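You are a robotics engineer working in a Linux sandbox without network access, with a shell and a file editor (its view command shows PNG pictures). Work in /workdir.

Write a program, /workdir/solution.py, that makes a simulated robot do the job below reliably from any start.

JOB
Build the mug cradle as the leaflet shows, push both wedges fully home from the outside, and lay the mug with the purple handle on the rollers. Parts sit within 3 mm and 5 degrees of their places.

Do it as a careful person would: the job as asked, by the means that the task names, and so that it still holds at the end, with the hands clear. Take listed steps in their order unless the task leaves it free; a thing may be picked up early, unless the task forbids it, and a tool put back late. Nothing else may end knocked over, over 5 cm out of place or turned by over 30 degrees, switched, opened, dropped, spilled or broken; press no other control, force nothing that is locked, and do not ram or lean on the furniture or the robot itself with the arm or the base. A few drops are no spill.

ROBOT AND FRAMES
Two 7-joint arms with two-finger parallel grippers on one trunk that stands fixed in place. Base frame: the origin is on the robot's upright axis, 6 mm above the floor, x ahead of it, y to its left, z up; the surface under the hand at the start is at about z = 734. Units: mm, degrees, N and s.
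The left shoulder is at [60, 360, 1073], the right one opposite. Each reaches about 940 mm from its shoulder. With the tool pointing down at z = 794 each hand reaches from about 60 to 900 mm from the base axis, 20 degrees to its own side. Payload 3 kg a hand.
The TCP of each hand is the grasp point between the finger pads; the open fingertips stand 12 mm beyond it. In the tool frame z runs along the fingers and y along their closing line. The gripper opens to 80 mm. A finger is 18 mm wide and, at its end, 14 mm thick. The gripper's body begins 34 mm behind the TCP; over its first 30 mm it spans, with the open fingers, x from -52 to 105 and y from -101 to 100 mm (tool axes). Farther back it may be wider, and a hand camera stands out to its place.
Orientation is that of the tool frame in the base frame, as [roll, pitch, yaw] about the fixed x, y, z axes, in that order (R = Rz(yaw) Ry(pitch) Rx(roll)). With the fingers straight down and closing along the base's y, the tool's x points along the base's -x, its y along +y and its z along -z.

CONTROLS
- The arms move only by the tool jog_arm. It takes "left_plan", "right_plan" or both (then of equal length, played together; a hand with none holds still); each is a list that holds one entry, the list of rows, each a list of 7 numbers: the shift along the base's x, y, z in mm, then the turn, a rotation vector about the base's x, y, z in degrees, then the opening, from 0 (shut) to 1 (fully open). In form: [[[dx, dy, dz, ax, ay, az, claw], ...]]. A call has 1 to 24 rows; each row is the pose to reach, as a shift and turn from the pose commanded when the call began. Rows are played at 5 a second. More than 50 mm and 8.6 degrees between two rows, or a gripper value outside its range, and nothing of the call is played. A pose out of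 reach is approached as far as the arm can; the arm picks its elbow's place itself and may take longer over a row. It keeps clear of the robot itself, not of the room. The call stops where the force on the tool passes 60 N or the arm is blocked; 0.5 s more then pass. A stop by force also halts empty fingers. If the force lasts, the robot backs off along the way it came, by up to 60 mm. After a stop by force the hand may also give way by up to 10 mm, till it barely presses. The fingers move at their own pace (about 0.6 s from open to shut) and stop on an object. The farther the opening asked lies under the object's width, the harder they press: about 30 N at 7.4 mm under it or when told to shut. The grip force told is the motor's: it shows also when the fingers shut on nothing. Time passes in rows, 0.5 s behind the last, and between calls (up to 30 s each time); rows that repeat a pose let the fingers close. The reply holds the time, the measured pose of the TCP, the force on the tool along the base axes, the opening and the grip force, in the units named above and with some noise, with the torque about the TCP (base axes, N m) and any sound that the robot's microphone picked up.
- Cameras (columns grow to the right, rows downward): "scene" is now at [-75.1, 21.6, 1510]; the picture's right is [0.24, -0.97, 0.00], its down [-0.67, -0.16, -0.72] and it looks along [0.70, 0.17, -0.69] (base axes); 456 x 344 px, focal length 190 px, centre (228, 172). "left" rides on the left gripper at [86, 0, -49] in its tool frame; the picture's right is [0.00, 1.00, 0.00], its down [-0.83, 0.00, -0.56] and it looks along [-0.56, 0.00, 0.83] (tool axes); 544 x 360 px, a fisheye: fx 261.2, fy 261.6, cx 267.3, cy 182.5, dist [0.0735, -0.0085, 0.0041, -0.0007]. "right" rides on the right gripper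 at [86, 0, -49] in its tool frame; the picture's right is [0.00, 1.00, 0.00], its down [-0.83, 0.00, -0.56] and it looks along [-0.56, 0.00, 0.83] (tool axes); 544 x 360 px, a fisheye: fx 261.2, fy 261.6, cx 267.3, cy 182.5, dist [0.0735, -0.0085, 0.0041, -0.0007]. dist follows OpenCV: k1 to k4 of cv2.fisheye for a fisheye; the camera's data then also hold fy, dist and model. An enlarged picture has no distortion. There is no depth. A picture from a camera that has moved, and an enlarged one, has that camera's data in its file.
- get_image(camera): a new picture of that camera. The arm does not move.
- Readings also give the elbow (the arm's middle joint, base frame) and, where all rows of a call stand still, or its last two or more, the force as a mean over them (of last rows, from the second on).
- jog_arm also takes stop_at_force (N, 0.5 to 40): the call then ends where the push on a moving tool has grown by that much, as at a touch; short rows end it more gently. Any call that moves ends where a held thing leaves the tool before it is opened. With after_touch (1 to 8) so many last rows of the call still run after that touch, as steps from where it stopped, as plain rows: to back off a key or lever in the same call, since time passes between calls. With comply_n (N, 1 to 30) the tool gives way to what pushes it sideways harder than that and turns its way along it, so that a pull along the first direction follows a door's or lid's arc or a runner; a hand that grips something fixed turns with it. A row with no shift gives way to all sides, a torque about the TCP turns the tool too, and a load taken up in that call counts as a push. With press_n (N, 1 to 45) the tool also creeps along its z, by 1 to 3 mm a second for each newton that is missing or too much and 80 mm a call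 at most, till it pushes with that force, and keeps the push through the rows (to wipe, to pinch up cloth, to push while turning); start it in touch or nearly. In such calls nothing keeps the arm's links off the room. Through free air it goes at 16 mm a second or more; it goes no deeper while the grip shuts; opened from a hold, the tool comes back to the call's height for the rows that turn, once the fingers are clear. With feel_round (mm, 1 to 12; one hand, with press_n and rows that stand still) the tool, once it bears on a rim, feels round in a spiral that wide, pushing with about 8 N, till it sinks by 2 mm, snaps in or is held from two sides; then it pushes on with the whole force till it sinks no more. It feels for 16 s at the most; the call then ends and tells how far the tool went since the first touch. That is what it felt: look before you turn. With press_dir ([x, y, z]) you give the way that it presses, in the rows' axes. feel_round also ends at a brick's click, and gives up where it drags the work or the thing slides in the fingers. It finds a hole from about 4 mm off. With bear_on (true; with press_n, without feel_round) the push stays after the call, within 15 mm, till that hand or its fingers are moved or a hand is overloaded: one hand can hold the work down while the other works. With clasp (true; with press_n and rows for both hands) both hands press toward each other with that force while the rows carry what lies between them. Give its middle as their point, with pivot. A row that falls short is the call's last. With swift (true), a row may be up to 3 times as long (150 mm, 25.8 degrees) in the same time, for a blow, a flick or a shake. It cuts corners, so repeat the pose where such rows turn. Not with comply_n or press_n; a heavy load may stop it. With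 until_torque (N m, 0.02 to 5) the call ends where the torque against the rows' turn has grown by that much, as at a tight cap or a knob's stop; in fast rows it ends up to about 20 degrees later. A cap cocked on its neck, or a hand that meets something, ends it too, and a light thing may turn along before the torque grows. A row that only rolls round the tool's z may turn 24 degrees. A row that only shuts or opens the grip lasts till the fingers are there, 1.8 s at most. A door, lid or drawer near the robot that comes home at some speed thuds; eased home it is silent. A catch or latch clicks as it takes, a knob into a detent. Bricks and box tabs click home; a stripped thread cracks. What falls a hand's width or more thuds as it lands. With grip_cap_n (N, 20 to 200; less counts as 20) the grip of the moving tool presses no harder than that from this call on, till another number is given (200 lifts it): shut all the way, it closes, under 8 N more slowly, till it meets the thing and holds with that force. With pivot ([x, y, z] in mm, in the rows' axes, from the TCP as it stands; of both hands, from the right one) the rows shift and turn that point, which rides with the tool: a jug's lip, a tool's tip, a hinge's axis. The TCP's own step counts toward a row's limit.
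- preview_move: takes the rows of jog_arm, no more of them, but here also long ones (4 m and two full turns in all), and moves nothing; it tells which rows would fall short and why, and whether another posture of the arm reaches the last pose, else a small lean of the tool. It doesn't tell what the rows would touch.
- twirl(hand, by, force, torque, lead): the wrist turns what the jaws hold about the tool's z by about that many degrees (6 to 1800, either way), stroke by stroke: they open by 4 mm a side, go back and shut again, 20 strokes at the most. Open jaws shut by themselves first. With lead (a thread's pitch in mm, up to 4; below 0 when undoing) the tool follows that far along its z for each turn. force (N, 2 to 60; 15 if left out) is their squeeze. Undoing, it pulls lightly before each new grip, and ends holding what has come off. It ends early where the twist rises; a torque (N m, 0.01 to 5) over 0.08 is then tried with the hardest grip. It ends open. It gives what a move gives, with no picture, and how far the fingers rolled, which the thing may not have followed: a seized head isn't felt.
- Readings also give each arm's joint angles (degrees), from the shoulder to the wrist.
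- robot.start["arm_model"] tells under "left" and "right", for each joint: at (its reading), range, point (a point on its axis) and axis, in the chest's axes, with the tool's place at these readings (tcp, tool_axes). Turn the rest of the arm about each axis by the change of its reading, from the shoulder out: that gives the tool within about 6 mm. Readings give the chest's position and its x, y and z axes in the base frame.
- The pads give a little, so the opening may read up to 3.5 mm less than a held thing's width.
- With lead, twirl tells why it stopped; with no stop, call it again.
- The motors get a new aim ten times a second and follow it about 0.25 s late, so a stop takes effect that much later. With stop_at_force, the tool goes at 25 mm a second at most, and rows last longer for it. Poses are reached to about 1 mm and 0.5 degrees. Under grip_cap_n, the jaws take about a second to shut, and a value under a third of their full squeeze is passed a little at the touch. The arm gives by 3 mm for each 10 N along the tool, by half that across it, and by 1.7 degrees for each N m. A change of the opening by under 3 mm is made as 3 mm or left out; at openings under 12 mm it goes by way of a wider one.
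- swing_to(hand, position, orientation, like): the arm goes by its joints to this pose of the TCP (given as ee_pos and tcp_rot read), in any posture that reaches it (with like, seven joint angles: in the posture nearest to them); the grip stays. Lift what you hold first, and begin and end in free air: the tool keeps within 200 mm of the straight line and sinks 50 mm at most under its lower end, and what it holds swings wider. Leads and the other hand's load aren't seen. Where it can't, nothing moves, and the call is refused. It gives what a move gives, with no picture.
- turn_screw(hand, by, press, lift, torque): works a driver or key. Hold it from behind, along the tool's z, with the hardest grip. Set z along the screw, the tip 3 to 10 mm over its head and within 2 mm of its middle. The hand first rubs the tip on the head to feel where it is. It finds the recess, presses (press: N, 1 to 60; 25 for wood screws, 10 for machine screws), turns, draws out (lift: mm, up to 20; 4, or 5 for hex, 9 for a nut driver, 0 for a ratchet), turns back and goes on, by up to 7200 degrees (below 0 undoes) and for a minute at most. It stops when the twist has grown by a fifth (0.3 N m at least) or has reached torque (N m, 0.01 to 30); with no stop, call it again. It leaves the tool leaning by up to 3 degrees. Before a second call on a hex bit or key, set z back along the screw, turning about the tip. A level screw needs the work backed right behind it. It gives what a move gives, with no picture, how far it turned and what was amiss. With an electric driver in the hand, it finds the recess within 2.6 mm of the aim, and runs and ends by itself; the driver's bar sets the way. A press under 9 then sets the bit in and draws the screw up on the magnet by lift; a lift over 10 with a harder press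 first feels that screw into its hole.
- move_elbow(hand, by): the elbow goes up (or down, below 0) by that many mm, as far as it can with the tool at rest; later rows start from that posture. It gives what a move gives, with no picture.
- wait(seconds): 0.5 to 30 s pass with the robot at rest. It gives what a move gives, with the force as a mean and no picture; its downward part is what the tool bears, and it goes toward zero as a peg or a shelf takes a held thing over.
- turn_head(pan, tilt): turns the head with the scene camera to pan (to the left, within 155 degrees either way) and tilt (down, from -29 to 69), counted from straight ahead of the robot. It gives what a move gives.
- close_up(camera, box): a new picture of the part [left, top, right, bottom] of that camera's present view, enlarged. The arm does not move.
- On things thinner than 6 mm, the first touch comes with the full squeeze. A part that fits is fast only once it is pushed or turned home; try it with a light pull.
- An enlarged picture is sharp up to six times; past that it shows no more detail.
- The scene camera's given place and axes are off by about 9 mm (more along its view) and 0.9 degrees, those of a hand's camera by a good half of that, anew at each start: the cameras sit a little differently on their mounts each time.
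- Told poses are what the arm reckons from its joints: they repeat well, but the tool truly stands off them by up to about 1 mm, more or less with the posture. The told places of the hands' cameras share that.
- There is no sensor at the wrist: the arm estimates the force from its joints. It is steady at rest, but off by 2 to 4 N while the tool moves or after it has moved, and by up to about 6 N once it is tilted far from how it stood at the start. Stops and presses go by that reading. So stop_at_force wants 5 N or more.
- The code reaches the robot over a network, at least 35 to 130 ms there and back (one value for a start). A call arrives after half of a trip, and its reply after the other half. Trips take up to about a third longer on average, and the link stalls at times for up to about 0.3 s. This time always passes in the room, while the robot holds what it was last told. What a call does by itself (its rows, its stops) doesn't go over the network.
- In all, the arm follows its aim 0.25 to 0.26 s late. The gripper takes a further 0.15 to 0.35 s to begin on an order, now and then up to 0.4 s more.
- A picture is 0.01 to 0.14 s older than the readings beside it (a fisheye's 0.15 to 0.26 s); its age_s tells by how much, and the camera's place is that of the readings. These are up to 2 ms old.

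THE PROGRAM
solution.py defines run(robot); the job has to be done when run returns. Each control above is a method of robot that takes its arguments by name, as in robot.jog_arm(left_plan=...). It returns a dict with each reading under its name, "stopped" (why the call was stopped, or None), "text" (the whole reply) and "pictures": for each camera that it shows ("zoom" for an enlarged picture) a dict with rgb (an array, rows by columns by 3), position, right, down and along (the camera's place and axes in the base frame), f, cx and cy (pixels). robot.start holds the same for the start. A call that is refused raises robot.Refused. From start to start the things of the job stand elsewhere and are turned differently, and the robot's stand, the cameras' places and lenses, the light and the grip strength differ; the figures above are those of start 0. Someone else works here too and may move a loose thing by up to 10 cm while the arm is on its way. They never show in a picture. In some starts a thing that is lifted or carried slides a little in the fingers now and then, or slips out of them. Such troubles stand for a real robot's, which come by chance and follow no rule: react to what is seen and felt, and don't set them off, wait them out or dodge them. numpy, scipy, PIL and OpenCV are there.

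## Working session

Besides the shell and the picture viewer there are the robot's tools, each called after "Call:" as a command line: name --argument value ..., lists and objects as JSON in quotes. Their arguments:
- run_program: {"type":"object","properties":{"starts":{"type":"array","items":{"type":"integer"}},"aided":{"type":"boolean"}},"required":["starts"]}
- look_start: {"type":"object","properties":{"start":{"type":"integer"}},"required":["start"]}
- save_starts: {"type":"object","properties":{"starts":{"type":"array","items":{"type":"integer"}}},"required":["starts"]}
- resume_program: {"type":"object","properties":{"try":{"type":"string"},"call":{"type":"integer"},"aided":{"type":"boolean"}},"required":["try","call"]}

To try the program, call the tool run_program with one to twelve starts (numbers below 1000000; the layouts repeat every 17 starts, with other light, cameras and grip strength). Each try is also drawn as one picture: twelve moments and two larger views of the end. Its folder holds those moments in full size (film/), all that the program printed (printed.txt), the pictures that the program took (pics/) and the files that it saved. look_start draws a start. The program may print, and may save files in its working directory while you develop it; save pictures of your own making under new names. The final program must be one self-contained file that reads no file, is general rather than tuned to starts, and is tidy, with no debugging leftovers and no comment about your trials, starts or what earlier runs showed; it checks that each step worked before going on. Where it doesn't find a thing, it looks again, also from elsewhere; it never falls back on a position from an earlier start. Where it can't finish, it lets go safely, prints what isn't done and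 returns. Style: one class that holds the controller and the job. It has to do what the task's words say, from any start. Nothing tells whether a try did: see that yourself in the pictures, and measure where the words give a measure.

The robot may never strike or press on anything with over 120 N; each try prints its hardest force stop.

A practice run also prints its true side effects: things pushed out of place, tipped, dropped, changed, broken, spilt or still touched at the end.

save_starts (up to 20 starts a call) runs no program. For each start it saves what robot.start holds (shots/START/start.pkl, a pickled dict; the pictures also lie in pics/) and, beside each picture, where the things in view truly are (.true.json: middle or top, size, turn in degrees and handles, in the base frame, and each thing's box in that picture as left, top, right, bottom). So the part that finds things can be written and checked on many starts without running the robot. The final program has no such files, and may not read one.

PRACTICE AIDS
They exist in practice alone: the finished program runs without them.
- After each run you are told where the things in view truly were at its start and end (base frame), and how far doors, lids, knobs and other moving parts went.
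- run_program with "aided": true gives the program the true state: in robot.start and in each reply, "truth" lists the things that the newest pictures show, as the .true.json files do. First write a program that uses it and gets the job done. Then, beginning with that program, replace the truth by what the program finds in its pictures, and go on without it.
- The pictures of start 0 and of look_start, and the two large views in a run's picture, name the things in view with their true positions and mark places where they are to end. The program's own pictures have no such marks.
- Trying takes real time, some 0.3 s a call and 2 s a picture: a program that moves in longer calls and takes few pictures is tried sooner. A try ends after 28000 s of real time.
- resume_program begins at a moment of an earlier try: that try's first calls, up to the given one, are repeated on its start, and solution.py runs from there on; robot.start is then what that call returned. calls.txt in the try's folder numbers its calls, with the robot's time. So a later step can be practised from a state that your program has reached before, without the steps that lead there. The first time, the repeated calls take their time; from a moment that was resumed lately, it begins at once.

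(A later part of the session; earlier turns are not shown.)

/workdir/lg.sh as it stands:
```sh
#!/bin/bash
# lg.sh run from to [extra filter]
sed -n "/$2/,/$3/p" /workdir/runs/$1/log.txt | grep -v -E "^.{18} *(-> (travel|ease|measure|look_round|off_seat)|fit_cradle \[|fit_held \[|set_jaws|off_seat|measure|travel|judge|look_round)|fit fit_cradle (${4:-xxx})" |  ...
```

Call:
run_program --starts '[337,338,340,341,342,343]' --aided true

```text
start 337: the program ran to its end; ended at 637 s after 399 calls; force stops 0; side effects: none; picture: runs/042_start337/film.png
truly, at the start (base frame, mm): cradle cheek middle [763.0, 258.0, 811.0], turned -90.0 degrees; rubber roller middle [769.0, -134.0, 762.0], turned 0.0 degrees; locking wedge middle [737.0, 156.0, 757.0], turned 170.0 degrees; cradle cheek middle [763.0, 200.0, 811.0], turned -90.0 degrees; rubber roller middle [769.0, -186.0, 762.0], turned 0.0 degrees; locking wedge middle [675.0, -250.0, 757.0], turned -119.0 degrees; hand rest middle [611.0, 30.0, 754.0], turned -88.0 degrees; blank mug with a purple handle middle [754.0, 408.0, 793.0], turned 99.0 degrees; roller rest middle [769.0, -160.0, 750.0], turned -90.0 degrees; cradle parts board middle [711.0, 30.0, 741.0], turned -90.0 degrees; cradle base middle [747.0, 30.0, 756.0], turned -90.0 degrees; slotted block middle [778.0, 229.0, 754.0], turned -90.0 degrees
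truly, at the end (base frame, mm): cradle cheek middle [745.0, 92.0, 813.0], turned -90.0 degrees; rubber roller middle [786.0, 30.0, 784.0], turned 90.0 degrees; locking wedge middle [690.0, 91.0, 865.0], turned 90.0 degrees; cradle cheek middle [745.0, -32.0, 813.0], turned -90.0 degrees; rubber roller middle [732.0, 29.0, 784.0], turned 90.0 degrees; locking wedge middle [690.0, -32.0, 865.0], turned -90.0 degrees; hand rest middle [690.0, 30.0, 853.0], turned -90.0 degrees; blank mug with a purple handle middle [759.0, 30.0, 848.0], turned -29.0 degrees
The cradle is built and the mug lies on it.
clock 637.1 calls 399 real 730 MB 532

start 338: the program ran to its end; ended at 557 s after 383 calls; force stops 0; side effects: none; picture: runs/042_start338/film.png
truly, at the start (base frame, mm): cradle cheek middle [794.0, 246.0, 816.0], turned -92.0 degrees; rubber roller middle [784.0, -137.0, 770.0], turned -2.0 degrees; locking wedge middle [670.0, 177.0, 764.0], turned -81.0 degrees; cradle cheek middle [792.0, 191.0, 816.0], turned -92.0 degrees; rubber roller middle [782.0, -191.0, 770.0], turned -2.0 degrees; locking wedge middle [669.0, -252.0, 764.0], turned -179.0 degrees; hand rest middle [635.0, 28.0, 762.0], turned -90.0 degrees; blank mug with a purple handle middle [720.0, 342.0, 799.0], turned -153.0 degrees; roller rest middle [783.0, -164.0, 758.0], turned -92.0 degrees; slotted block middle [807.0, 218.0, 762.0], turned -92.0 degrees
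truly, at the end (base frame, mm): cradle cheek middle [770.0, 83.0, 818.0], turned -92.0 degrees; rubber roller middle [808.0, 22.0, 790.0], turned 88.0 degrees; locking wedge middle [718.0, 84.0, 868.0], turned 88.0 degrees; cradle cheek middle [765.0, -37.0, 818.0], turned -92.0 degrees; rubber roller middle [756.0, 24.0, 790.0], turned 88.0 degrees; locking wedge middle [714.0, -34.0, 868.0], turned -92.0 degrees; hand rest middle [715.0, 25.0, 857.0], turned -92.0 degrees; blank mug with a purple handle middle [782.0, 23.0, 851.0], turned -16.0 degrees
The cradle is built and the mug lies on it.
clock 556.5 calls 383 real 648 MB 306

start 340: the program ran to its end; ended at 748 s after 470 calls; force stops 0; side effects: none; picture: runs/042_start340/film.png
truly, at the start (base frame, mm): cradle cheek middle [757.0, 303.0, 810.0], turned -86.0 degrees; rubber roller middle [788.0, -86.0, 762.0], turned 4.0 degrees; locking wedge middle [627.0, 324.0, 756.0], turned -119.0 degrees; cradle cheek middle [761.0, 245.0, 810.0], turned -86.0 degrees; rubber roller middle [792.0, -138.0, 762.0], turned 4.0 degrees; locking wedge middle [598.0, 203.0, 756.0], turned -76.0 degrees; hand rest middle [621.0, 66.0, 753.0], turned -84.0 degrees; blank mug with a purple handle middle [668.0, 436.0, 793.0], turned 4.0 degrees; roller rest middle [790.0, -112.0, 750.0], turned -86.0 degrees; cradle parts board middle [720.0, 72.0, 740.0], turned -86.0 degrees; cradle base middle [756.0, 75.0, 756.0], turned -86.0 degrees
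truly, at the end (base frame, mm): cradle cheek middle [749.0, 137.0, 812.0], turned -86.0 degrees; rubber roller middle [796.0, 78.0, 783.0], turned 94.0 degrees; locking wedge middle [703.0, 9.0, 865.0], turned -86.0 degrees; cradle cheek middle [758.0, 12.0, 812.0], turned -86.0 degrees; rubber roller middle [740.0, 74.0, 783.0], turned 94.0 degrees; locking wedge middle [694.0, 132.0, 865.0], turned 94.0 degrees; hand rest middle [699.0, 71.0, 853.0], turned -86.0 degrees; blank mug with a purple handle middle [768.0, 75.0, 847.0], turned 4.0 degrees
right cheek: the cheek has slipped out of the fingers
hand rest: the hand rest has slipped out of the fingers
right wedge: the wedge has slipped out of the fingers
left wedge: the wedge has slipped out of the fingers
The cradle is built and the mug lies on it.
clock 748.3 calls 470 real 789 MB 327

start 341: the program ran to its end; ended at 491 s after 340 calls; force stops 0; side effects: none; picture: runs/042_start341/film.png
truly, at the start (base frame, mm): cradle cheek middle [774.0, 284.0, 810.0], turned -88.0 degrees; rubber roller middle [792.0, -83.0, 761.0], turned 2.0 degrees; locking wedge middle [617.0, 295.0, 756.0], turned 179.0 degrees; cradle cheek middle [776.0, 225.0, 810.0], turned -88.0 degrees; rubber roller middle [807.0, -142.0, 761.0], turned -178.0 degrees; locking wedge middle [562.0, -24.0, 752.0], turned -154.0 degrees; hand rest middle [630.0, 61.0, 753.0], turned -86.0 degrees; blank mug with a purple handle middle [699.0, 390.0, 793.0], turned -115.0 degrees; roller rest middle [793.0, -113.0, 749.0], turned -88.0 degrees; cradle parts board middle [730.0, 64.0, 739.0], turned -88.0 degrees; cradle base middle [765.0, 65.0, 755.0], turned -88.0 degrees
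truly, at the end (base frame, mm): cradle cheek middle [761.0, 128.0, 812.0], turned -88.0 degrees; rubber roller middle [805.0, 67.0, 783.0], turned 92.0 degrees; locking wedge middle [707.0, 126.0, 865.0], turned 92.0 degrees; cradle cheek middle [765.0, 2.0, 812.0], turned -88.0 degrees; rubber roller middle [751.0, 65.0, 783.0], turned -88.0 degrees; locking wedge middle [710.0, 1.0, 865.0], turned -88.0 degrees; hand rest middle [708.0, 63.0, 853.0], turned -88.0 degrees; blank mug with a purple handle middle [778.0, 66.0, 847.0], turned -178.0 degrees
The cradle is built and the mug lies on it.
clock 490.5 calls 340 real 591 MB 282

start 342: the program ran to its end; ended at 511 s after 360 calls; force stops 0; side effects: none; picture: runs/042_start342/film.png
truly, at the start (base frame, mm): cradle cheek middle [803.0, 157.0, 820.0], turned -92.0 degrees; rubber roller middle [795.0, -210.0, 771.0], turned -2.0 degrees; locking wedge middle [562.0, -87.0, 747.0], turned 71.0 degrees; cradle cheek middle [800.0, 98.0, 820.0], turned -92.0 degrees; rubber roller middle [794.0, -264.0, 771.0], turned -2.0 degrees; locking wedge middle [815.0, -330.0, 765.0], turned -105.0 degrees; hand rest middle [644.0, -54.0, 762.0], turned -90.0 degrees; blank mug with a purple handle middle [711.0, 299.0, 803.0], turned -114.0 degrees; roller rest middle [795.0, -237.0, 758.0], turned -92.0 degrees; cradle parts board middle [744.0, -58.0, 749.0], turned -92.0 degrees; cradle base middle [779.0, -59.0, 765.0], turned -92.0 degrees; slotted block middle [816.0, 127.0, 763.0], turned -92.0 degrees
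truly, at the end (base frame, mm): cradle cheek middle [779.0, 5.0, 822.0], turned -92.0 degrees; rubber roller middle [820.0, -60.0, 792.0], turned 88.0 degrees; locking wedge middle [724.0, 6.0, 876.0], turned 88.0 degrees; cradle cheek middle [775.0, -122.0, 822.0], turned -92.0 degrees; rubber roller middle [764.0, -58.0, 792.0], turned 88.0 degrees; locking wedge middle [720.0, -120.0, 876.0], turned -92.0 degrees; hand rest middle [721.0, -57.0, 864.0], turned -92.0 degrees; blank mug with a purple handle middle [792.0, -59.0, 858.0], turned -14.0 degrees
The cradle is built and the mug lies on it.
clock 511.2 calls 360 real 603 MB 284

start 343: the program ran to its end; ended at 533 s after 348 calls; force stops 0; side effects: none; picture: runs/042_start343/film.png
truly, at the start (base frame, mm): cradle cheek middle [794.0, 219.0, 821.0], turned -93.0 degrees; rubber roller middle [781.0, -144.0, 775.0], turned -3.0 degrees; locking wedge middle [571.0, 185.0, 769.0], turned -131.0 degrees; cradle cheek middle [792.0, 163.0, 821.0], turned -93.0 degrees; rubber roller middle [838.0, -240.0, 771.0], turned -7.0 degrees; locking wedge middle [551.0, -152.0, 769.0], turned -41.0 degrees; hand rest middle [624.0, 13.0, 767.0], turned -91.0 degrees; blank mug with a purple handle middle [750.0, 429.0, 794.0], turned -100.0 degrees; slotted block middle [807.0, 190.0, 767.0], turned -93.0 degrees; roller rest middle [780.0, -172.0, 763.0], turned -93.0 degrees; cradle parts board middle [729.0, 8.0, 754.0], turned -93.0 degrees; cradle base middle [766.0, 6.0, 769.0], turned -93.0 degrees
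truly, at the end (base frame, mm): cradle cheek middle [766.0, 66.0, 823.0], turned -92.0 degrees; rubber roller middle [804.0, 4.0, 795.0], turned 87.0 degrees; locking wedge middle [714.0, 67.0, 873.0], turned 88.0 degrees; cradle cheek middle [761.0, -54.0, 823.0], turned -93.0 degrees; rubber roller middle [752.0, 6.0, 795.0], turned 88.0 degrees; locking wedge middle [709.0, -51.0, 873.0], turned -93.0 degrees; hand rest middle [711.0, 8.0, 862.0], turned -93.0 degrees; blank mug with a purple handle middle [778.0, 5.0, 856.0], turned -25.0 degrees
The cradle is built and the mug lies on it.
clock 532.5 calls 348 real 620 MB 277
```

View /workdir/runs/042_start340/film.png

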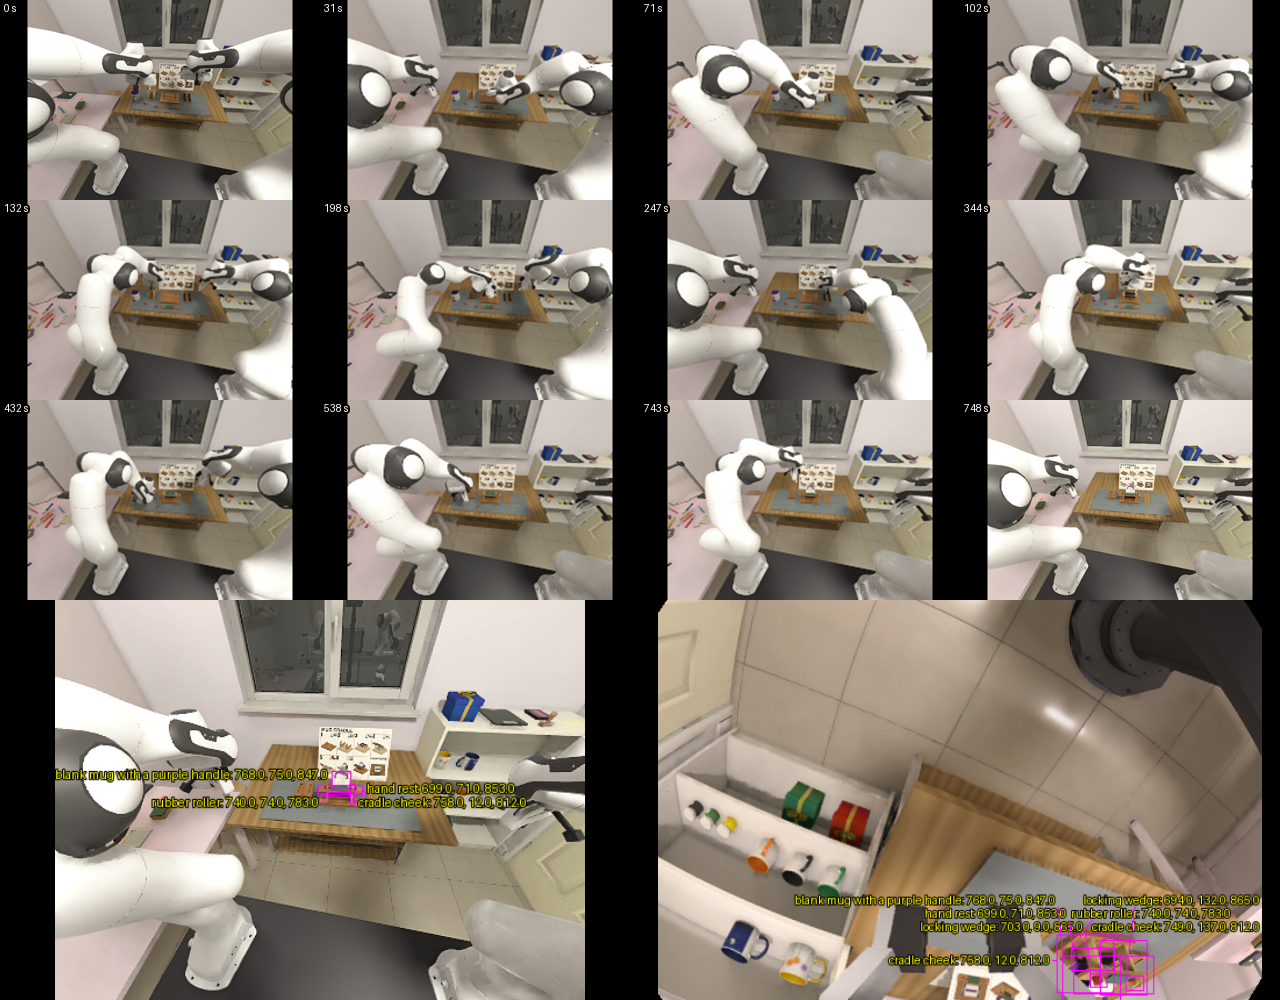

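```bash
cd /workdir && cat mont.py; for s in 337 338 340 341 342 343; do ls runs/042_start$s/pics/*zoom*.png | tail -2 | head -1; done > /tmp/l; python3 mont.py /tmp/m.jpg 3 0.8 $(cat /tmp/l); for s in 337 338 340 341 342 343; do grep -A6 "push_home wedge" runs/042_start$s/log.txt | grep -o "open 2[0-9.]*" | tr '\n' ' '; grep -m1 -o " k [0-9.]*$" <(grep find_base runs/042_start$s/log.txt); done
```

```text
import sys, cv2, numpy as np
def mont(files,out,cols=2,scale=1.0):
    ims=[cv2.imread(f) if isinstance(f,str) else f for f in files]
    ims=[cv2.resize(i,None,fx=scale,fy=scale,interpolation=cv2.INTER_CUBIC) for i in ims]
    h=max(i.shape[0] for i in ims); w=max(i.shape[1] for i in ims)
    rows=(len(ims)+cols-1)//cols
    M=np.zeros((rows*h,cols*w,3),np.uint8)
    for k,i in enumerate(ims):
        M[k//cols*h:k//cols*h+i.shape[0],k%cols*w:k%cols*w+i.shape[1]]=i
    cv2.imwrite(out,M)
if __name__=='__main__':
    mont(sys.argv[4:],sys.argv[1],int(sys.argv[2]),float(sys.argv[3]))
 k 0.998
 k 0.953
 k 0.999
 k 1.011
 k 1.017
 k 0.958
```

View /tmp/m.jpg

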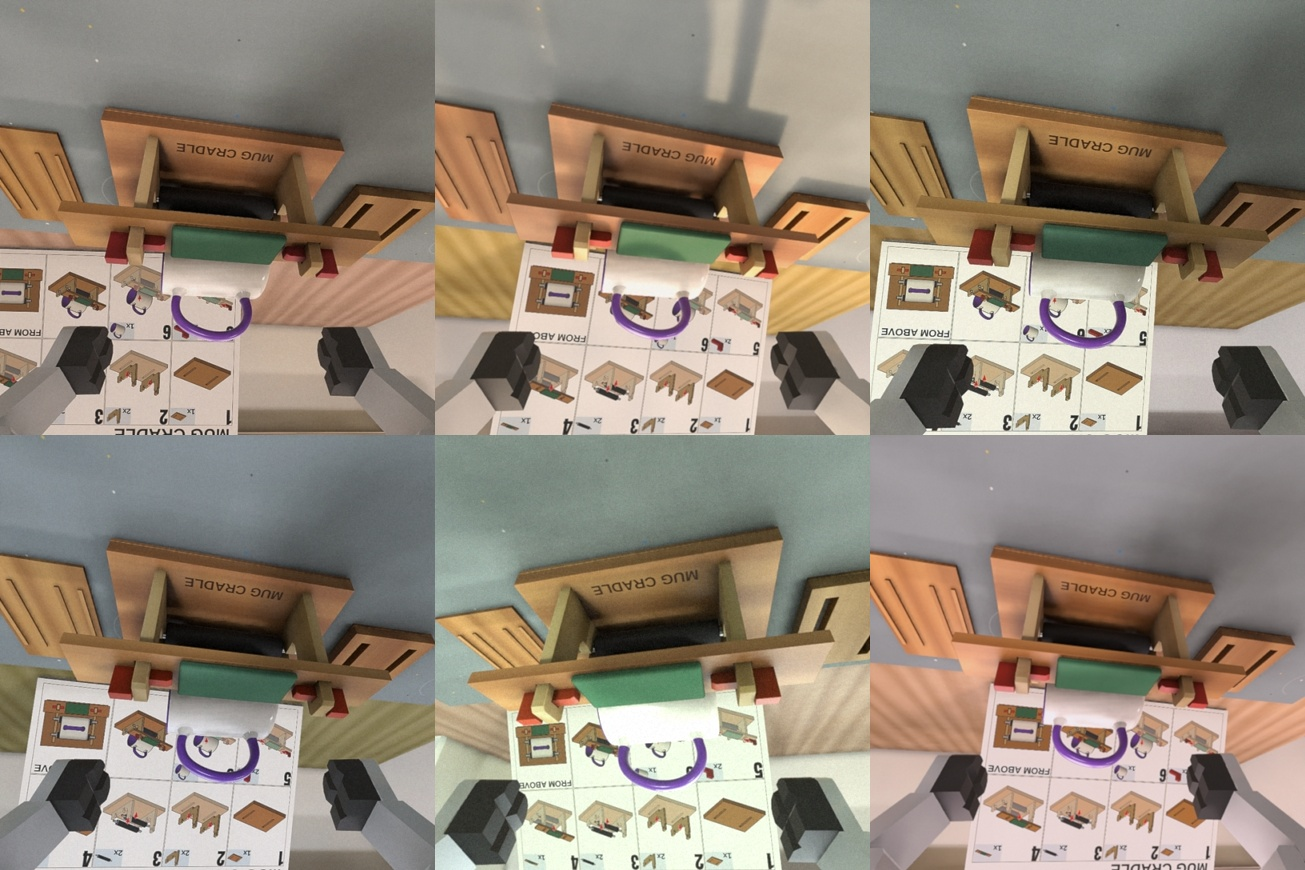

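Call:
run_program --starts '[345,347,348,349,350,351]' --aided true

```text
start 345: the program ran to its end; ended at 702 s after 449 calls; force stops 0; side effects: none; picture: runs/043_start345/film.png
truly, at the start (base frame, mm): cradle cheek middle [763.0, 202.0, 811.0], turned -89.0 degrees; rubber roller middle [771.0, -158.0, 764.0], turned 1.0 degrees; locking wedge middle [534.0, 97.0, 747.0], turned 80.0 degrees; cradle cheek middle [764.0, 146.0, 811.0], turned -89.0 degrees; rubber roller middle [772.0, -214.0, 764.0], turned 1.0 degrees; locking wedge middle [662.0, -222.0, 759.0], turned -3.0 degrees; hand rest middle [612.0, -12.0, 756.0], turned -87.0 degrees; blank mug with a purple handle middle [692.0, 341.0, 794.0], turned 71.0 degrees; roller rest middle [772.0, -186.0, 752.0], turned -89.0 degrees; slotted block middle [777.0, 174.0, 756.0], turned -89.0 degrees; cradle parts board middle [712.0, -11.0, 743.0], turned -89.0 degrees; cradle base middle [748.0, -11.0, 758.0], turned -89.0 degrees
truly, at the end (base frame, mm): cradle cheek middle [745.0, 50.0, 813.0], turned -89.0 degrees; rubber roller middle [786.0, -9.0, 784.0], turned 91.0 degrees; locking wedge middle [692.0, 49.0, 863.0], turned 90.0 degrees; cradle cheek middle [747.0, -71.0, 813.0], turned -90.0 degrees; rubber roller middle [734.0, -11.0, 784.0], turned 91.0 degrees; locking wedge middle [694.0, -71.0, 863.0], turned -90.0 degrees; hand rest middle [693.0, -11.0, 852.0], turned -89.0 degrees; blank mug with a purple handle middle [760.0, -11.0, 847.0], turned 4.0 degrees
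hand rest: the hand rest cannot be made out in the fingers
hand rest: the hand rest cannot be made out in the fingers
The cradle is built and the mug lies on it.
clock 702.1 calls 449 real 681 MB 277

start 347: the program ran to its end; ended at 498 s after 360 calls; force stops 0; side effects: none; picture: runs/043_start347/film.png
truly, at the start (base frame, mm): cradle cheek middle [849.0, 218.0, 805.0], turned -96.0 degrees; rubber roller middle [812.0, -167.0, 757.0], turned -6.0 degrees; locking wedge middle [723.0, 235.0, 752.0], turned -67.0 degrees; cradle cheek middle [843.0, 161.0, 805.0], turned -96.0 degrees; rubber roller middle [806.0, -227.0, 757.0], turned -6.0 degrees; locking wedge middle [682.0, -278.0, 752.0], turned -76.0 degrees; hand rest middle [669.0, -51.0, 749.0], turned -94.0 degrees; blank mug with a purple handle middle [792.0, 341.0, 788.0], turned 169.0 degrees; roller rest middle [809.0, -196.0, 745.0], turned -96.0 degrees; slotted block middle [860.0, 188.0, 750.0], turned -96.0 degrees; cradle parts board middle [772.0, -2.0, 736.0], turned -96.0 degrees; cradle base middle [808.0, -6.0, 752.0], turned -96.0 degrees
truly, at the end (base frame, mm): cradle cheek middle [812.0, 55.0, 807.0], turned -96.0 degrees; rubber roller middle [847.0, -10.0, 778.0], turned 84.0 degrees; locking wedge middle [759.0, 59.0, 858.0], turned 84.0 degrees; cradle cheek middle [799.0, -66.0, 807.0], turned -96.0 degrees; rubber roller middle [793.0, -4.0, 778.0], turned 84.0 degrees; locking wedge middle [746.0, -61.0, 858.0], turned -96.0 degrees; hand rest middle [752.0, 0.0, 846.0], turned -96.0 degrees; blank mug with a purple handle middle [820.0, -7.0, 841.0], turned -13.0 degrees
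The cradle is built and the mug lies on it.
clock 497.7 calls 360 real 499 MB 279

start 348: the program ran to its end; ended at 1073 s after 613 calls; force stops 0; side effects: none; picture: runs/043_start348/film.png
truly, at the start (base frame, mm): cradle cheek middle [773.0, 188.0, 812.0], turned -91.0 degrees; rubber roller middle [774.0, -181.0, 762.0], turned -1.0 degrees; locking wedge middle [646.0, 122.0, 757.0], turned 31.0 degrees; cradle cheek middle [772.0, 129.0, 812.0], turned -91.0 degrees; rubber roller middle [774.0, -241.0, 762.0], turned -1.0 degrees; locking wedge middle [714.0, -313.0, 757.0], turned 12.0 degrees; hand rest middle [623.0, -29.0, 754.0], turned -89.0 degrees; blank mug with a purple handle middle [848.0, 310.0, 794.0], turned 24.0 degrees; roller rest middle [774.0, -211.0, 750.0], turned -91.0 degrees; slotted block middle [788.0, 158.0, 754.0], turned -91.0 degrees; cradle parts board middle [721.0, -30.0, 740.0], turned -91.0 degrees; cradle base middle [755.0, -31.0, 756.0], turned -91.0 degrees
truly, at the end (base frame, mm): cradle cheek middle [754.0, 33.0, 814.0], turned -91.0 degrees; rubber roller middle [796.0, -31.0, 784.0], turned 89.0 degrees; locking wedge middle [698.0, 33.0, 867.0], turned 90.0 degrees; cradle cheek middle [752.0, -94.0, 814.0], turned -91.0 degrees; rubber roller middle [740.0, -31.0, 784.0], turned 89.0 degrees; locking wedge middle [696.0, -94.0, 867.0], turned -91.0 degrees; hand rest middle [697.0, -30.0, 855.0], turned -91.0 degrees; blank mug with a purple handle middle [768.0, -31.0, 850.0], turned -81.0 degrees
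hand rest: the hand rest has slipped out of the fingers
left wedge: the wedge has slipped out of the fingers
The cradle is built and the mug lies on it.
clock 1073.2 calls 613 real 1054 MB 294

start 349: the program ran to its end; ended at 533 s after 351 calls; force stops 0; side effects: none; picture: runs/043_start349/film.png
truly, at the start (base frame, mm): cradle cheek middle [782.0, 299.0, 811.0], turned -86.0 degrees; rubber roller middle [812.0, -62.0, 763.0], turned 4.0 degrees; locking wedge middle [757.0, 353.0, 758.0], turned 17.0 degrees; cradle cheek middle [786.0, 242.0, 811.0], turned -86.0 degrees; rubber roller middle [816.0, -116.0, 763.0], turned 4.0 degrees; locking wedge middle [591.0, -103.0, 758.0], turned -9.0 degrees; hand rest middle [638.0, 75.0, 755.0], turned -84.0 degrees; blank mug with a purple handle middle [637.0, 371.0, 794.0], turned -15.0 degrees; slotted block middle [798.0, 271.0, 755.0], turned -86.0 degrees; cradle parts board middle [742.0, 82.0, 742.0], turned -86.0 degrees; roller rest middle [814.0, -89.0, 751.0], turned -86.0 degrees; cradle base middle [779.0, 85.0, 757.0], turned -86.0 degrees
truly, at the end (base frame, mm): cradle cheek middle [773.0, 146.0, 813.0], turned -86.0 degrees; rubber roller middle [765.0, 84.0, 784.0], turned 94.0 degrees; locking wedge middle [719.0, 141.0, 864.0], turned 94.0 degrees; cradle cheek middle [782.0, 23.0, 813.0], turned -86.0 degrees; rubber roller middle [819.0, 87.0, 784.0], turned 94.0 degrees; locking wedge middle [728.0, 20.0, 864.0], turned -86.0 degrees; hand rest middle [724.0, 81.0, 853.0], turned -86.0 degrees; blank mug with a purple handle middle [792.0, 85.0, 847.0], turned -114.0 degrees
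mug: the mug is no longer where it was
The cradle is built and the mug lies on it.
clock 533.1 calls 351 real 531 MB 283

start 350: the program ran to its end; ended at 614 s after 402 calls; force stops 0; side effects: none; picture: runs/043_start350/film.png
truly, at the start (base frame, mm): cradle cheek middle [830.0, 249.0, 824.0], turned -89.0 degrees; rubber roller middle [878.0, -127.0, 775.0], turned -172.0 degrees; locking wedge middle [601.0, 221.0, 763.0], turned -37.0 degrees; cradle cheek middle [831.0, 190.0, 824.0], turned -89.0 degrees; rubber roller middle [840.0, -182.0, 774.0], turned 1.0 degrees; locking wedge middle [597.0, 88.0, 757.0], turned -99.0 degrees; hand rest middle [680.0, 26.0, 766.0], turned -87.0 degrees; blank mug with a purple handle middle [846.0, 378.0, 806.0], turned 68.0 degrees; slotted block middle [845.0, 219.0, 766.0], turned -89.0 degrees
truly, at the end (base frame, mm): cradle cheek middle [814.0, 91.0, 826.0], turned -89.0 degrees; rubber roller middle [802.0, 27.0, 796.0], turned -89.0 degrees; locking wedge middle [761.0, -36.0, 879.0], turned -89.0 degrees; cradle cheek middle [816.0, -36.0, 826.0], turned -89.0 degrees; rubber roller middle [858.0, 28.0, 796.0], turned 91.0 degrees; locking wedge middle [759.0, 89.0, 879.0], turned 91.0 degrees; hand rest middle [759.0, 27.0, 867.0], turned -89.0 degrees; blank mug with a purple handle middle [830.0, 28.0, 861.0], turned -160.0 degrees
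The cradle is built and the mug lies on it.
clock 614.0 calls 402 real 583 MB 295

start 351: the program ran to its end; ended at 593 s after 386 calls; force stops 0; side effects: none; picture: runs/043_start351/film.png
truly, at the start (base frame, mm): cradle cheek middle [779.0, 273.0, 820.0], turned -86.0 degrees; rubber roller middle [807.0, -112.0, 774.0], turned 4.0 degrees; locking wedge middle [587.0, -10.0, 769.0], turned 161.0 degrees; cradle cheek middle [782.0, 218.0, 820.0], turned -86.0 degrees; rubber roller middle [810.0, -165.0, 774.0], turned 4.0 degrees; locking wedge middle [571.0, -67.0, 752.0], turned -110.0 degrees; hand rest middle [641.0, 39.0, 766.0], turned -84.0 degrees; blank mug with a purple handle middle [797.0, 396.0, 804.0], turned 24.0 degrees; roller rest middle [809.0, -138.0, 763.0], turned -86.0 degrees; slotted block middle [794.0, 246.0, 767.0], turned -86.0 degrees; cradle base middle [776.0, 47.0, 768.0], turned -86.0 degrees; cradle parts board middle [740.0, 45.0, 753.0], turned -86.0 degrees
truly, at the end (base frame, mm): cradle cheek middle [771.0, 106.0, 822.0], turned -86.0 degrees; rubber roller middle [814.0, 50.0, 794.0], turned 94.0 degrees; locking wedge middle [726.0, -16.0, 872.0], turned -86.0 degrees; cradle cheek middle [778.0, -12.0, 822.0], turned -86.0 degrees; rubber roller middle [762.0, 46.0, 794.0], turned 94.0 degrees; locking wedge middle [719.0, 103.0, 872.0], turned 94.0 degrees; hand rest middle [723.0, 44.0, 861.0], turned -86.0 degrees; blank mug with a purple handle middle [788.0, 49.0, 855.0], turned -153.0 degrees
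The cradle is built and the mug lies on it.
clock 592.9 calls 386 real 561 MB 283
```

Call:
run_program --starts '[352,353,356,361,363,364]' --aided true

```text
start 352: the program ran to its end; ended at 1250 s after 653 calls; force stops 0; side effects: none; picture: runs/044_start352/film.png
truly, at the start (base frame, mm): cradle cheek middle [786.0, 311.0, 821.0], turned -83.0 degrees; rubber roller middle [917.0, -147.0, 770.0], turned -171.0 degrees; locking wedge middle [613.0, 294.0, 769.0], turned 76.0 degrees; cradle cheek middle [793.0, 255.0, 821.0], turned -83.0 degrees; rubber roller middle [841.0, -110.0, 774.0], turned 7.0 degrees; locking wedge middle [638.0, -135.0, 769.0], turned 99.0 degrees; hand rest middle [660.0, 78.0, 766.0], turned -81.0 degrees; blank mug with a purple handle middle [690.0, 419.0, 804.0], turned 176.0 degrees; roller rest middle [838.0, -80.0, 762.0], turned -83.0 degrees; cradle parts board middle [759.0, 91.0, 753.0], turned -83.0 degrees; cradle base middle [795.0, 95.0, 768.0], turned -83.0 degrees; slotted block middle [803.0, 285.0, 767.0], turned -83.0 degrees
truly, at the end (base frame, mm): cradle cheek middle [785.0, 154.0, 823.0], turned -83.0 degrees; rubber roller middle [780.0, 94.0, 795.0], turned 97.0 degrees; locking wedge middle [733.0, 147.0, 873.0], turned 97.0 degrees; cradle cheek middle [800.0, 35.0, 823.0], turned -83.0 degrees; rubber roller middle [833.0, 100.0, 795.0], turned 97.0 degrees; locking wedge middle [747.0, 29.0, 873.0], turned -83.0 degrees; hand rest middle [740.0, 88.0, 862.0], turned -83.0 degrees; blank mug with a purple handle middle [807.0, 97.0, 856.0], turned -169.0 degrees
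front roller: the roller is no longer where it was
right wedge: the wedge has slipped out of the fingers
mug: the mug has slipped out of the fingers
mug: the mug has slipped out of the fingers
mug: the mug has slipped out of the fingers
mug: there is no room to lay the mug down
The cradle is built and the mug lies on it.
clock 1249.5 calls 653 real 1297 MB 278

start 353: the program ran to its end; ended at 781 s after 466 calls; force stops 0; side effects: none; picture: runs/044_start353/film.png
truly, at the start (base frame, mm): cradle cheek middle [824.0, 359.0, 819.0], turned -85.0 degrees; rubber roller middle [866.0, -21.0, 769.0], turned 5.0 degrees; locking wedge middle [617.0, 181.0, 758.0], turned 47.0 degrees; cradle cheek middle [830.0, 300.0, 819.0], turned -85.0 degrees; rubber roller middle [871.0, -79.0, 769.0], turned 5.0 degrees; locking wedge middle [664.0, -39.0, 764.0], turned -171.0 degrees; hand rest middle [698.0, 121.0, 761.0], turned -83.0 degrees; blank mug with a purple handle middle [782.0, 504.0, 801.0], turned -133.0 degrees; roller rest middle [869.0, -49.0, 756.0], turned -85.0 degrees; slotted block middle [842.0, 331.0, 761.0], turned -85.0 degrees
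truly, at the end (base frame, mm): cradle cheek middle [822.0, 196.0, 821.0], turned -85.0 degrees; rubber roller middle [870.0, 138.0, 791.0], turned 95.0 degrees; locking wedge middle [779.0, 66.0, 874.0], turned -85.0 degrees; cradle cheek middle [834.0, 70.0, 821.0], turned -85.0 degrees; rubber roller middle [816.0, 132.0, 791.0], turned 95.0 degrees; locking wedge middle [633.0, 11.0, 761.0], turned -152.0 degrees; hand rest middle [773.0, 129.0, 862.0], turned -84.0 degrees; blank mug with a purple handle middle [782.0, 504.0, 801.0], turned -133.0 degrees
right cheek: the cheek has slipped out of the fingers
left cheek: the fingers have no good hold of the cheek
right wedge: the wedge has slipped out of the fingers
left wedge: there is no way to take the wedge
left wedge: there is no way to take the wedge
left wedge: there is no way to take the wedge
left wedge: there is no way to take the wedge
the left wedge could not be put in place
Not done: left wedge, mug
clock 781.4 calls 466 real 795 MB 374

start 356: the program ran to its end; ended at 510 s after 363 calls; force stops 0; side effects: none; picture: runs/044_start356/film.png
truly, at the start (base frame, mm): cradle cheek middle [846.0, 231.0, 819.0], turned -91.0 degrees; rubber roller middle [842.0, -158.0, 771.0], turned -1.0 degrees; locking wedge middle [729.0, 158.0, 766.0], turned 97.0 degrees; cradle cheek middle [844.0, 174.0, 819.0], turned -91.0 degrees; rubber roller middle [841.0, -218.0, 771.0], turned -1.0 degrees; locking wedge middle [814.0, -257.0, 766.0], turned -36.0 degrees; hand rest middle [685.0, 6.0, 763.0], turned -89.0 degrees; blank mug with a purple handle middle [706.0, 318.0, 801.0], turned -103.0 degrees; roller rest middle [842.0, -188.0, 759.0], turned -91.0 degrees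; cradle parts board middle [787.0, 4.0, 750.0], turned -91.0 degrees; cradle base middle [824.0, 3.0, 765.0], turned -91.0 degrees
truly, at the end (base frame, mm): cradle cheek middle [823.0, 64.0, 821.0], turned -91.0 degrees; rubber roller middle [863.0, 2.0, 792.0], turned 89.0 degrees; locking wedge middle [769.0, 64.0, 872.0], turned 89.0 degrees; cradle cheek middle [820.0, -58.0, 821.0], turned -91.0 degrees; rubber roller middle [809.0, 3.0, 792.0], turned 89.0 degrees; locking wedge middle [766.0, -57.0, 872.0], turned -91.0 degrees; hand rest middle [768.0, 4.0, 860.0], turned -91.0 degrees; blank mug with a purple handle middle [836.0, 2.0, 854.0], turned -163.0 degrees
The cradle is built and the mug lies on it.
clock 510.2 calls 363 real 576 MB 336

start 361: the program ran to its end; ended at 739 s after 436 calls; force stops 0; side effects: none; picture: runs/044_start361/film.png
truly, at the start (base frame, mm): cradle cheek middle [765.0, 345.0, 813.0], turned -83.0 degrees; rubber roller middle [814.0, -32.0, 763.0], turned 7.0 degrees; locking wedge middle [689.0, 375.0, 757.0], turned 67.0 degrees; cradle cheek middle [772.0, 286.0, 813.0], turned -83.0 degrees; rubber roller middle [820.0, -84.0, 763.0], turned 7.0 degrees; locking wedge middle [581.0, -72.0, 739.0], turned 116.0 degrees; hand rest middle [640.0, 106.0, 754.0], turned -81.0 degrees; blank mug with a purple handle middle [848.0, 489.0, 795.0], turned 127.0 degrees
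truly, at the end (base frame, mm): cradle cheek middle [766.0, 185.0, 815.0], turned -83.0 degrees; rubber roller middle [815.0, 126.0, 784.0], turned 97.0 degrees; locking wedge middle [725.0, 52.0, 868.0], turned -83.0 degrees; cradle cheek middle [780.0, 58.0, 815.0], turned -84.0 degrees; rubber roller middle [761.0, 120.0, 784.0], turned 97.0 degrees; locking wedge middle [710.0, 178.0, 868.0], turned 96.0 degrees; hand rest middle [718.0, 115.0, 856.0], turned -83.0 degrees; blank mug with a purple handle middle [788.0, 123.0, 850.0], turned -9.0 degrees
rear roller: the roller has slipped out of the fingers
mug: the mug is no longer where it was
The cradle is built and the mug lies on it.
clock 738.7 calls 436 real 748 MB 285

start 363: the program ran to its end; ended at 613 s after 404 calls; force stops 0; side effects: none; picture: runs/044_start363/film.png
truly, at the start (base frame, mm): cradle cheek middle [818.0, 291.0, 805.0], turned -89.0 degrees; rubber roller middle [827.0, -88.0, 758.0], turned 1.0 degrees; locking wedge middle [629.0, 216.0, 752.0], turned 77.0 degrees; cradle cheek middle [818.0, 234.0, 805.0], turned -89.0 degrees; rubber roller middle [827.0, -143.0, 758.0], turned 1.0 degrees; locking wedge middle [663.0, -112.0, 752.0], turned -63.0 degrees; hand rest middle [667.0, 67.0, 749.0], turned -87.0 degrees; blank mug with a purple handle middle [679.0, 381.0, 788.0], turned -57.0 degrees; slotted block middle [833.0, 263.0, 750.0], turned -89.0 degrees
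truly, at the end (base frame, mm): cradle cheek middle [800.0, 130.0, 807.0], turned -89.0 degrees; rubber roller middle [842.0, 69.0, 778.0], turned 91.0 degrees; locking wedge middle [746.0, 129.0, 859.0], turned 91.0 degrees; cradle cheek middle [802.0, 7.0, 807.0], turned -89.0 degrees; rubber roller middle [789.0, 68.0, 778.0], turned 91.0 degrees; locking wedge middle [748.0, 5.0, 859.0], turned -90.0 degrees; hand rest middle [747.0, 68.0, 847.0], turned -90.0 degrees; blank mug with a purple handle middle [816.0, 69.0, 842.0], turned -1.0 degrees
rear roller: the roller has slipped out of the fingers
front roller: the roller has slipped out of the fingers
The cradle is built and the mug lies on it.
clock 613.1 calls 404 real 635 MB 276

start 364: the program ran to its end; ended at 552 s after 361 calls; force stops 0; side effects: none; picture: runs/044_start364/film.png
truly, at the start (base frame, mm): cradle cheek middle [849.0, 218.0, 805.0], turned -96.0 degrees; rubber roller middle [812.0, -167.0, 757.0], turned -6.0 degrees; locking wedge middle [723.0, 236.0, 752.0], turned -67.0 degrees; cradle cheek middle [843.0, 162.0, 805.0], turned -96.0 degrees; rubber roller middle [806.0, -226.0, 757.0], turned -6.0 degrees; locking wedge middle [682.0, -278.0, 752.0], turned -76.0 degrees; hand rest middle [669.0, -50.0, 749.0], turned -94.0 degrees; blank mug with a purple handle middle [792.0, 341.0, 788.0], turned 169.0 degrees; roller rest middle [809.0, -196.0, 745.0], turned -96.0 degrees; slotted block middle [860.0, 188.0, 750.0], turned -96.0 degrees; cradle parts board middle [772.0, -2.0, 736.0], turned -96.0 degrees; cradle base middle [808.0, -6.0, 752.0], turned -96.0 degrees
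truly, at the end (base frame, mm): cradle cheek middle [812.0, 55.0, 807.0], turned -96.0 degrees; rubber roller middle [847.0, -11.0, 778.0], turned 84.0 degrees; locking wedge middle [759.0, 60.0, 858.0], turned 84.0 degrees; cradle cheek middle [799.0, -66.0, 807.0], turned -96.0 degrees; rubber roller middle [793.0, -5.0, 778.0], turned 84.0 degrees; locking wedge middle [746.0, -60.0, 858.0], turned -97.0 degrees; hand rest middle [752.0, 0.0, 846.0], turned -96.0 degrees; blank mug with a purple handle middle [820.0, -7.0, 840.0], turned -7.0 degrees
The cradle is built and the mug lies on it.
clock 551.5 calls 361 real 625 MB 325
```

```bash
cd /workdir && W=200 ./lg.sh 044_start353 "mount right wedge" "xxxx" "base|cheek|roller|hand|wedge" | grep -v -E "holds|best_of|face |play|survey|find|examine|park|ease|held 2" | head -48; ls runs/044_start353/ov | grep search_wedge.jpg; ls runs/044_start353/*.pkl
```

```text
296 mount right wedge
296 advance right wedge
296 plan wedge right wedge
296 -> plan plan(left,7,cost 1.0,place <[658.9 -39.7 751.6] x9 z[-0.0, 0.0, 1.0]>) cpu 0.1
296 plan wedge right wedge
296 -> plan plan(left,17,cost 2.2,place <[624.6 184.8 748.6] x-133 z[-0.44, -0.04, 0.9]>) cpu 0.1
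296 take left wedge ns
299 recheck left wedge
300 fit recheck wedge <[660.4 -39.3 753.7] x9 z[-0.03, -0.0, 1.0]> sup 1.00/120 |err [1.1 0.4 0.1] yaw -171.0 tilt 0 d [ 1.6 0.1 2. -0.1 -1.3 0.2] 
304 watch_held wedge [left]
305 held 1 err [0.2 0.3 0. ] yaw -171.0 tilt 0 d [ 1.4 -0.3 2.2 0.1 1. -0.3] from grip [ 1.4 -0.3 2.2 0.1 1. -0.3]
305 insert plan(left,7,cost 1.0,place <[658.9 -39.7 751.6] x9 z[-0.0, 0.0, 1.0]>)
305 approach wedge right wedge <[0. 0. 0.] x0 z[0.0, 0.0, 1.0]>
305 carry wedge <[783.7 15.9 878.6] x95 z[0.0, -0.0, 1.0]>
306 ! {'stopped in row 3 (left hand)': 'the held thing left the tool; the commanded pose is now the '}
306 lose wedge
306 PRINT right wedge: the wedge has slipped out of the fingers
315 advance right wedge
321 search 0.22 wedge <[641.3 -55.1 762.6] x5 z[-0.49, 0.14, -0.86]> sup 0.26/68 |err [21.6 1.7 -9.7] yaw -152.0 tilt 90 cpu 12
321 overlook 0
331 search 0.91 wedge <[628.1 -50. 753.9] x162 z[-0.89, -0.46, -0.0]> sup 1.00/314 |err [-0.1 0.2 -2. ] yaw -152.0 tilt 90 cpu 2
331 plan wedge right wedge
331 -> plan plan(left,0,cost inf,place <[628.1 -50. 753.4] x162 z[-0.89, -0.46, -0.0]>) cpu 0.4
331 plan_drag wedge
331 -> plan_drag plan(right,240,cost 7.4,place <[641.4 -17.7 753.4] x162 z[-0.89, -0.46, -0.0]>) cpu 2.2
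331 drag plan(right,240,cost 7.4,place <[641.4 -17.7 753.4] x162 z[-0.89, -0.46, -0.0]>)
334 ! {'stopped in row 7 (right hand)': 'the force on the tool changed by as much as was asked; the c'}
337 lose wedge
337 -> advance None cpu 17.8
337 advance right wedge
343 search 0.47 wedge <[639.2 -22.5 759.6] x-120 z[-0.88, -0.46, -0.08]> sup 0.50/120 |err [-3.1 -4.7 2.8] yaw -152.0 tilt 90 cpu 11
343 overlook 0
352 search 0.91 wedge <[641.9 -18.3 753.4] x170 z[-0.89, -0.46, -0.0]> sup 1.00/316 |err [-0.3 0. -2.6] yaw -152.0 tilt 90 cpu 2
352 plan wedge right wedge
352 -> plan plan(left,0,cost inf,place <[641.9 -18.3 753.4] x170 z[-0.89, -0.46, -0.0]>) cpu 0.4
352 plan_drag wedge
352 -> plan_drag plan(right,172,cost 7.3,place <[641.9 16.7 753.4] x170 z[-0.89, -0.46, -0.0]>) cpu 2.1
352 drag plan(right,172,cost 7.3,place <[641.9 16.7 753.4] x170 z[-0.89, -0.46, -0.0]>)
355 ! {'stopped in row 7 (right hand)': 'the force on the tool changed by as much as was asked; the c'}
358 lose wedge
358 -> advance None cpu 17.1
358 advance right wedge
364 search 0.33 wedge <[641.2 5.1 765.5] x-147 z[-0.89, -0.46, -0.05]> sup 0.38/106 |err [ -1.1 -10.7 9. ] yaw -152.0 tilt 90 cpu 12
364 overlook 0
373 search 0.88 wedge <[642. 16.4 754.4] x-132 z[-0.89, -0.46, -0.0]> sup 0.99/305 |err [-0.1 0.6 -1.6] yaw -152.0 tilt 90 cpu 2
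373 plan wedge right wedge
373 -> plan plan(left,0,cost inf,place <[642. 16.4 753.4] x-132 z[-0.89, -0.46, -0.0]>) cpu 0.4
373 plan_drag wedge
0063_search_wedge.jpg
0069_search_wedge.jpg
0321_search_wedge.jpg
0331_search_wedge.jpg
0343_search_wedge.jpg
0352_search_wedge.jpg
0364_search_wedge.jpg
0373_search_wedge.jpg
0433_search_wedge.jpg
0448_search_wedge.jpg
0463_search_wedge.jpg
runs/044_start353/ck134.pkl
runs/044_start353/ck184.pkl
runs/044_start353/ck217.pkl
runs/044_start353/ck267.pkl
runs/044_start353/ck296.pkl
runs/044_start353/ck418.pkl
runs/044_start353/ck69.pkl
```

```bash
cd /workdir && W=180 ./lg.sh 043_start345 "mount hand rest" "mount right wedge" "base|cheek|roller|wedge" | grep -v -E "holds|best_of|face |survey|find|examine" | head -48
```

```text
185 mount hand rest
185 advance hand rest
185 plan hand rest hand rest
185 -> plan plan(left,14,cost 0.0,place <[611.8 -11.9 749.7] x3 z[-0.01, 0.0, 1.0]>) cpu 0.1
185 take left hand rest ns
185 park right
186 play right 3 [-0.23, 0.29, -0.26] [-0.11, 0.02, 0.01] F [-1.1, 0.0, 1.0] open 29.7 j [20 49 10]
187 play right 15 [0.1, -0.2, -0.2] [0.24, -0.21, 0.0] F [-0.1, 0.6, 1.8] open 29.7 j [ -8 -26 -12]
189 play left 6 [-0.0, -0.11, 0.33] [-0.05, -0.22, -0.17] F [-1.0, 1.8, -0.4] open 54.0 j [34 30 0]
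190 play left 3 [-0.0, 0.09, -0.01] [-0.15, -0.23, -0.17] F [-0.6, -0.4, 0.5] open 54.0 j [34 39 0]
190 recheck left hand rest
191 fit recheck hand rest <[611.6 -11.7 749.6] x3 z[-0.01, -0.0, 1.0]> sup 0.87/174 |err [-0.4 0.3 0.3] yaw -87.0 tilt 0 d [-0.2 0.2 -0.1 0.1 0.4 -0.1] 
192 play left 2 [-0.21, -0.1, 0.29] [-0.25, -0.11, -0.1] F [-1.4, 2.4, 1.0] open 54.0 j [35 42 -1]
193 play left 2 [0.74, 0.46, -0.21] [0.24, 0.02, -0.1] F [-0.6, 0.9, 1.0] open 54.0 j [35 46 -1]
194 play left 3 [0.52, 0.32, -0.15] [0.17, 0.01, -0.07] F [-0.6, 0.9, 1.0] open 39.0 j [35 46 -1]
195 play left 4 [-0.24, 0.23, 0.1] [0.02, 0.0, -0.05] F [0.3, 0.8, -1.6] open 39.0 j [35 42 -1]
195 watch_held hand rest [left]
196 held FAILED hand rest 1
196 insert plan(left,14,cost 0.0,place <[611.8 -11.9 749.7] x3 z[-0.01, 0.0, 1.0]>)
196 approach hand rest hand rest <[0. 0. 0.] x0 z[0.0, 0.0, 1.0]>
196 carry hand rest <[693. -10.6 908.9] x1 z[0.0, 0.0, 1.0]>
197 play left 6 [-0.27, -0.44, 0.39] [0.01, 0.0, -0.03] F [-0.4, 1.2, -0.2] open 39.0 j [34 31 0]
198 play left 5 [-0.07, 0.53, -0.34] [-0.3, 0.1, 0.28] F [-1.3, 0.5, -0.1] open 39.0 j [30 41 0]
199 play right 12 [-0.01, 0.81, 0.1] [0.3, -0.03, -0.1] F [-0.8, -1.2, 1.8] open 80.1 j [ 2 13 3]
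200 watch_held hand rest {'left': 1, 'right': -1}
202 held FAILED hand rest 2
202 carry hand rest <[693.2 -11.5 892.6] x1 z[0.0, 0.0, 1.0]>
203 play left 2 [0.28, -0.07, -0.19] [0.1, 0.1, 0.18] F [-0.2, 1.4, -0.8] open 39.0 j [30 43 0]
205 held FAILED hand rest 2
205 PRINT hand rest: the hand rest cannot be made out in the fingers
205 park left
206 play left 14 [-0.09, -0.17, 0.08] [0.07, 0.07, 0.13] F [-0.5, -0.3, -0.8] open 39.0 j [13 15 -6]
207 play right 13 [0.39, 0.22, -0.04] [0.05, -0.09, -0.09] F [-0.7, -1.3, 1.3] open 80.1 j [30 46 -6]
209 play right 8 [-0.21, 0.43, 0.88] [-0.08, 0.11, 0.09] F [0.2, -0.3, 0.9] open 80.1 j [ 47 28 -16]
211 play right 16 [-0.09, -0.69, 0.08] [-0.2, -0.09, -0.01] F [-0.5, 0.2, 1.3] open 80.1 j [10 35 9]
212 advance hand rest
212 insert plan(left,14,cost 0.0,place <[611.8 -11.9 749.7] x3 z[-0.01, 0.0, 1.0]>)
212 approach hand rest hand rest <[0. 0. 0.] x0 z[0.0, 0.0, 1.0]>
212 carry hand rest <[692.8 -11.6 908.9] x1 z[0.0, 0.0, 1.0]>
212 park right
213 play right 13 [-0.9, -0.1, 0.1] [0.24, -0.21, 0.1] F [-0.1, 1.0, 1.7] open 80.1 j [-10 -26 -10]
215 play left 14 [-0.9, -0.65, -0.66] [0.1, -0.2, -0.19] F [-0.6, 1.9, 0.1] open 38.7 j [30 41 0]
216 play right 12 [-0.74, 0.13, 0.38] [0.01, 0.08, -0.25] F [-0.4, -0.9, 1.7] open 80.1 j [ 3 13 2]
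217 watch_held hand rest {'left': 1, 'right': -1}
219 held FAILED hand rest 2
219 carry hand rest <[693.5 -11.3 892.5] x1 z[0.0, 0.0, 1.0]>
220 play left 2 [0.67, -0.09, -0.02] [-0.0, 0.3, -0.03] F [-0.5, -1.1, 1.7] open 38.7 j [30 43 0]
222 held FAILED hand rest 2
```

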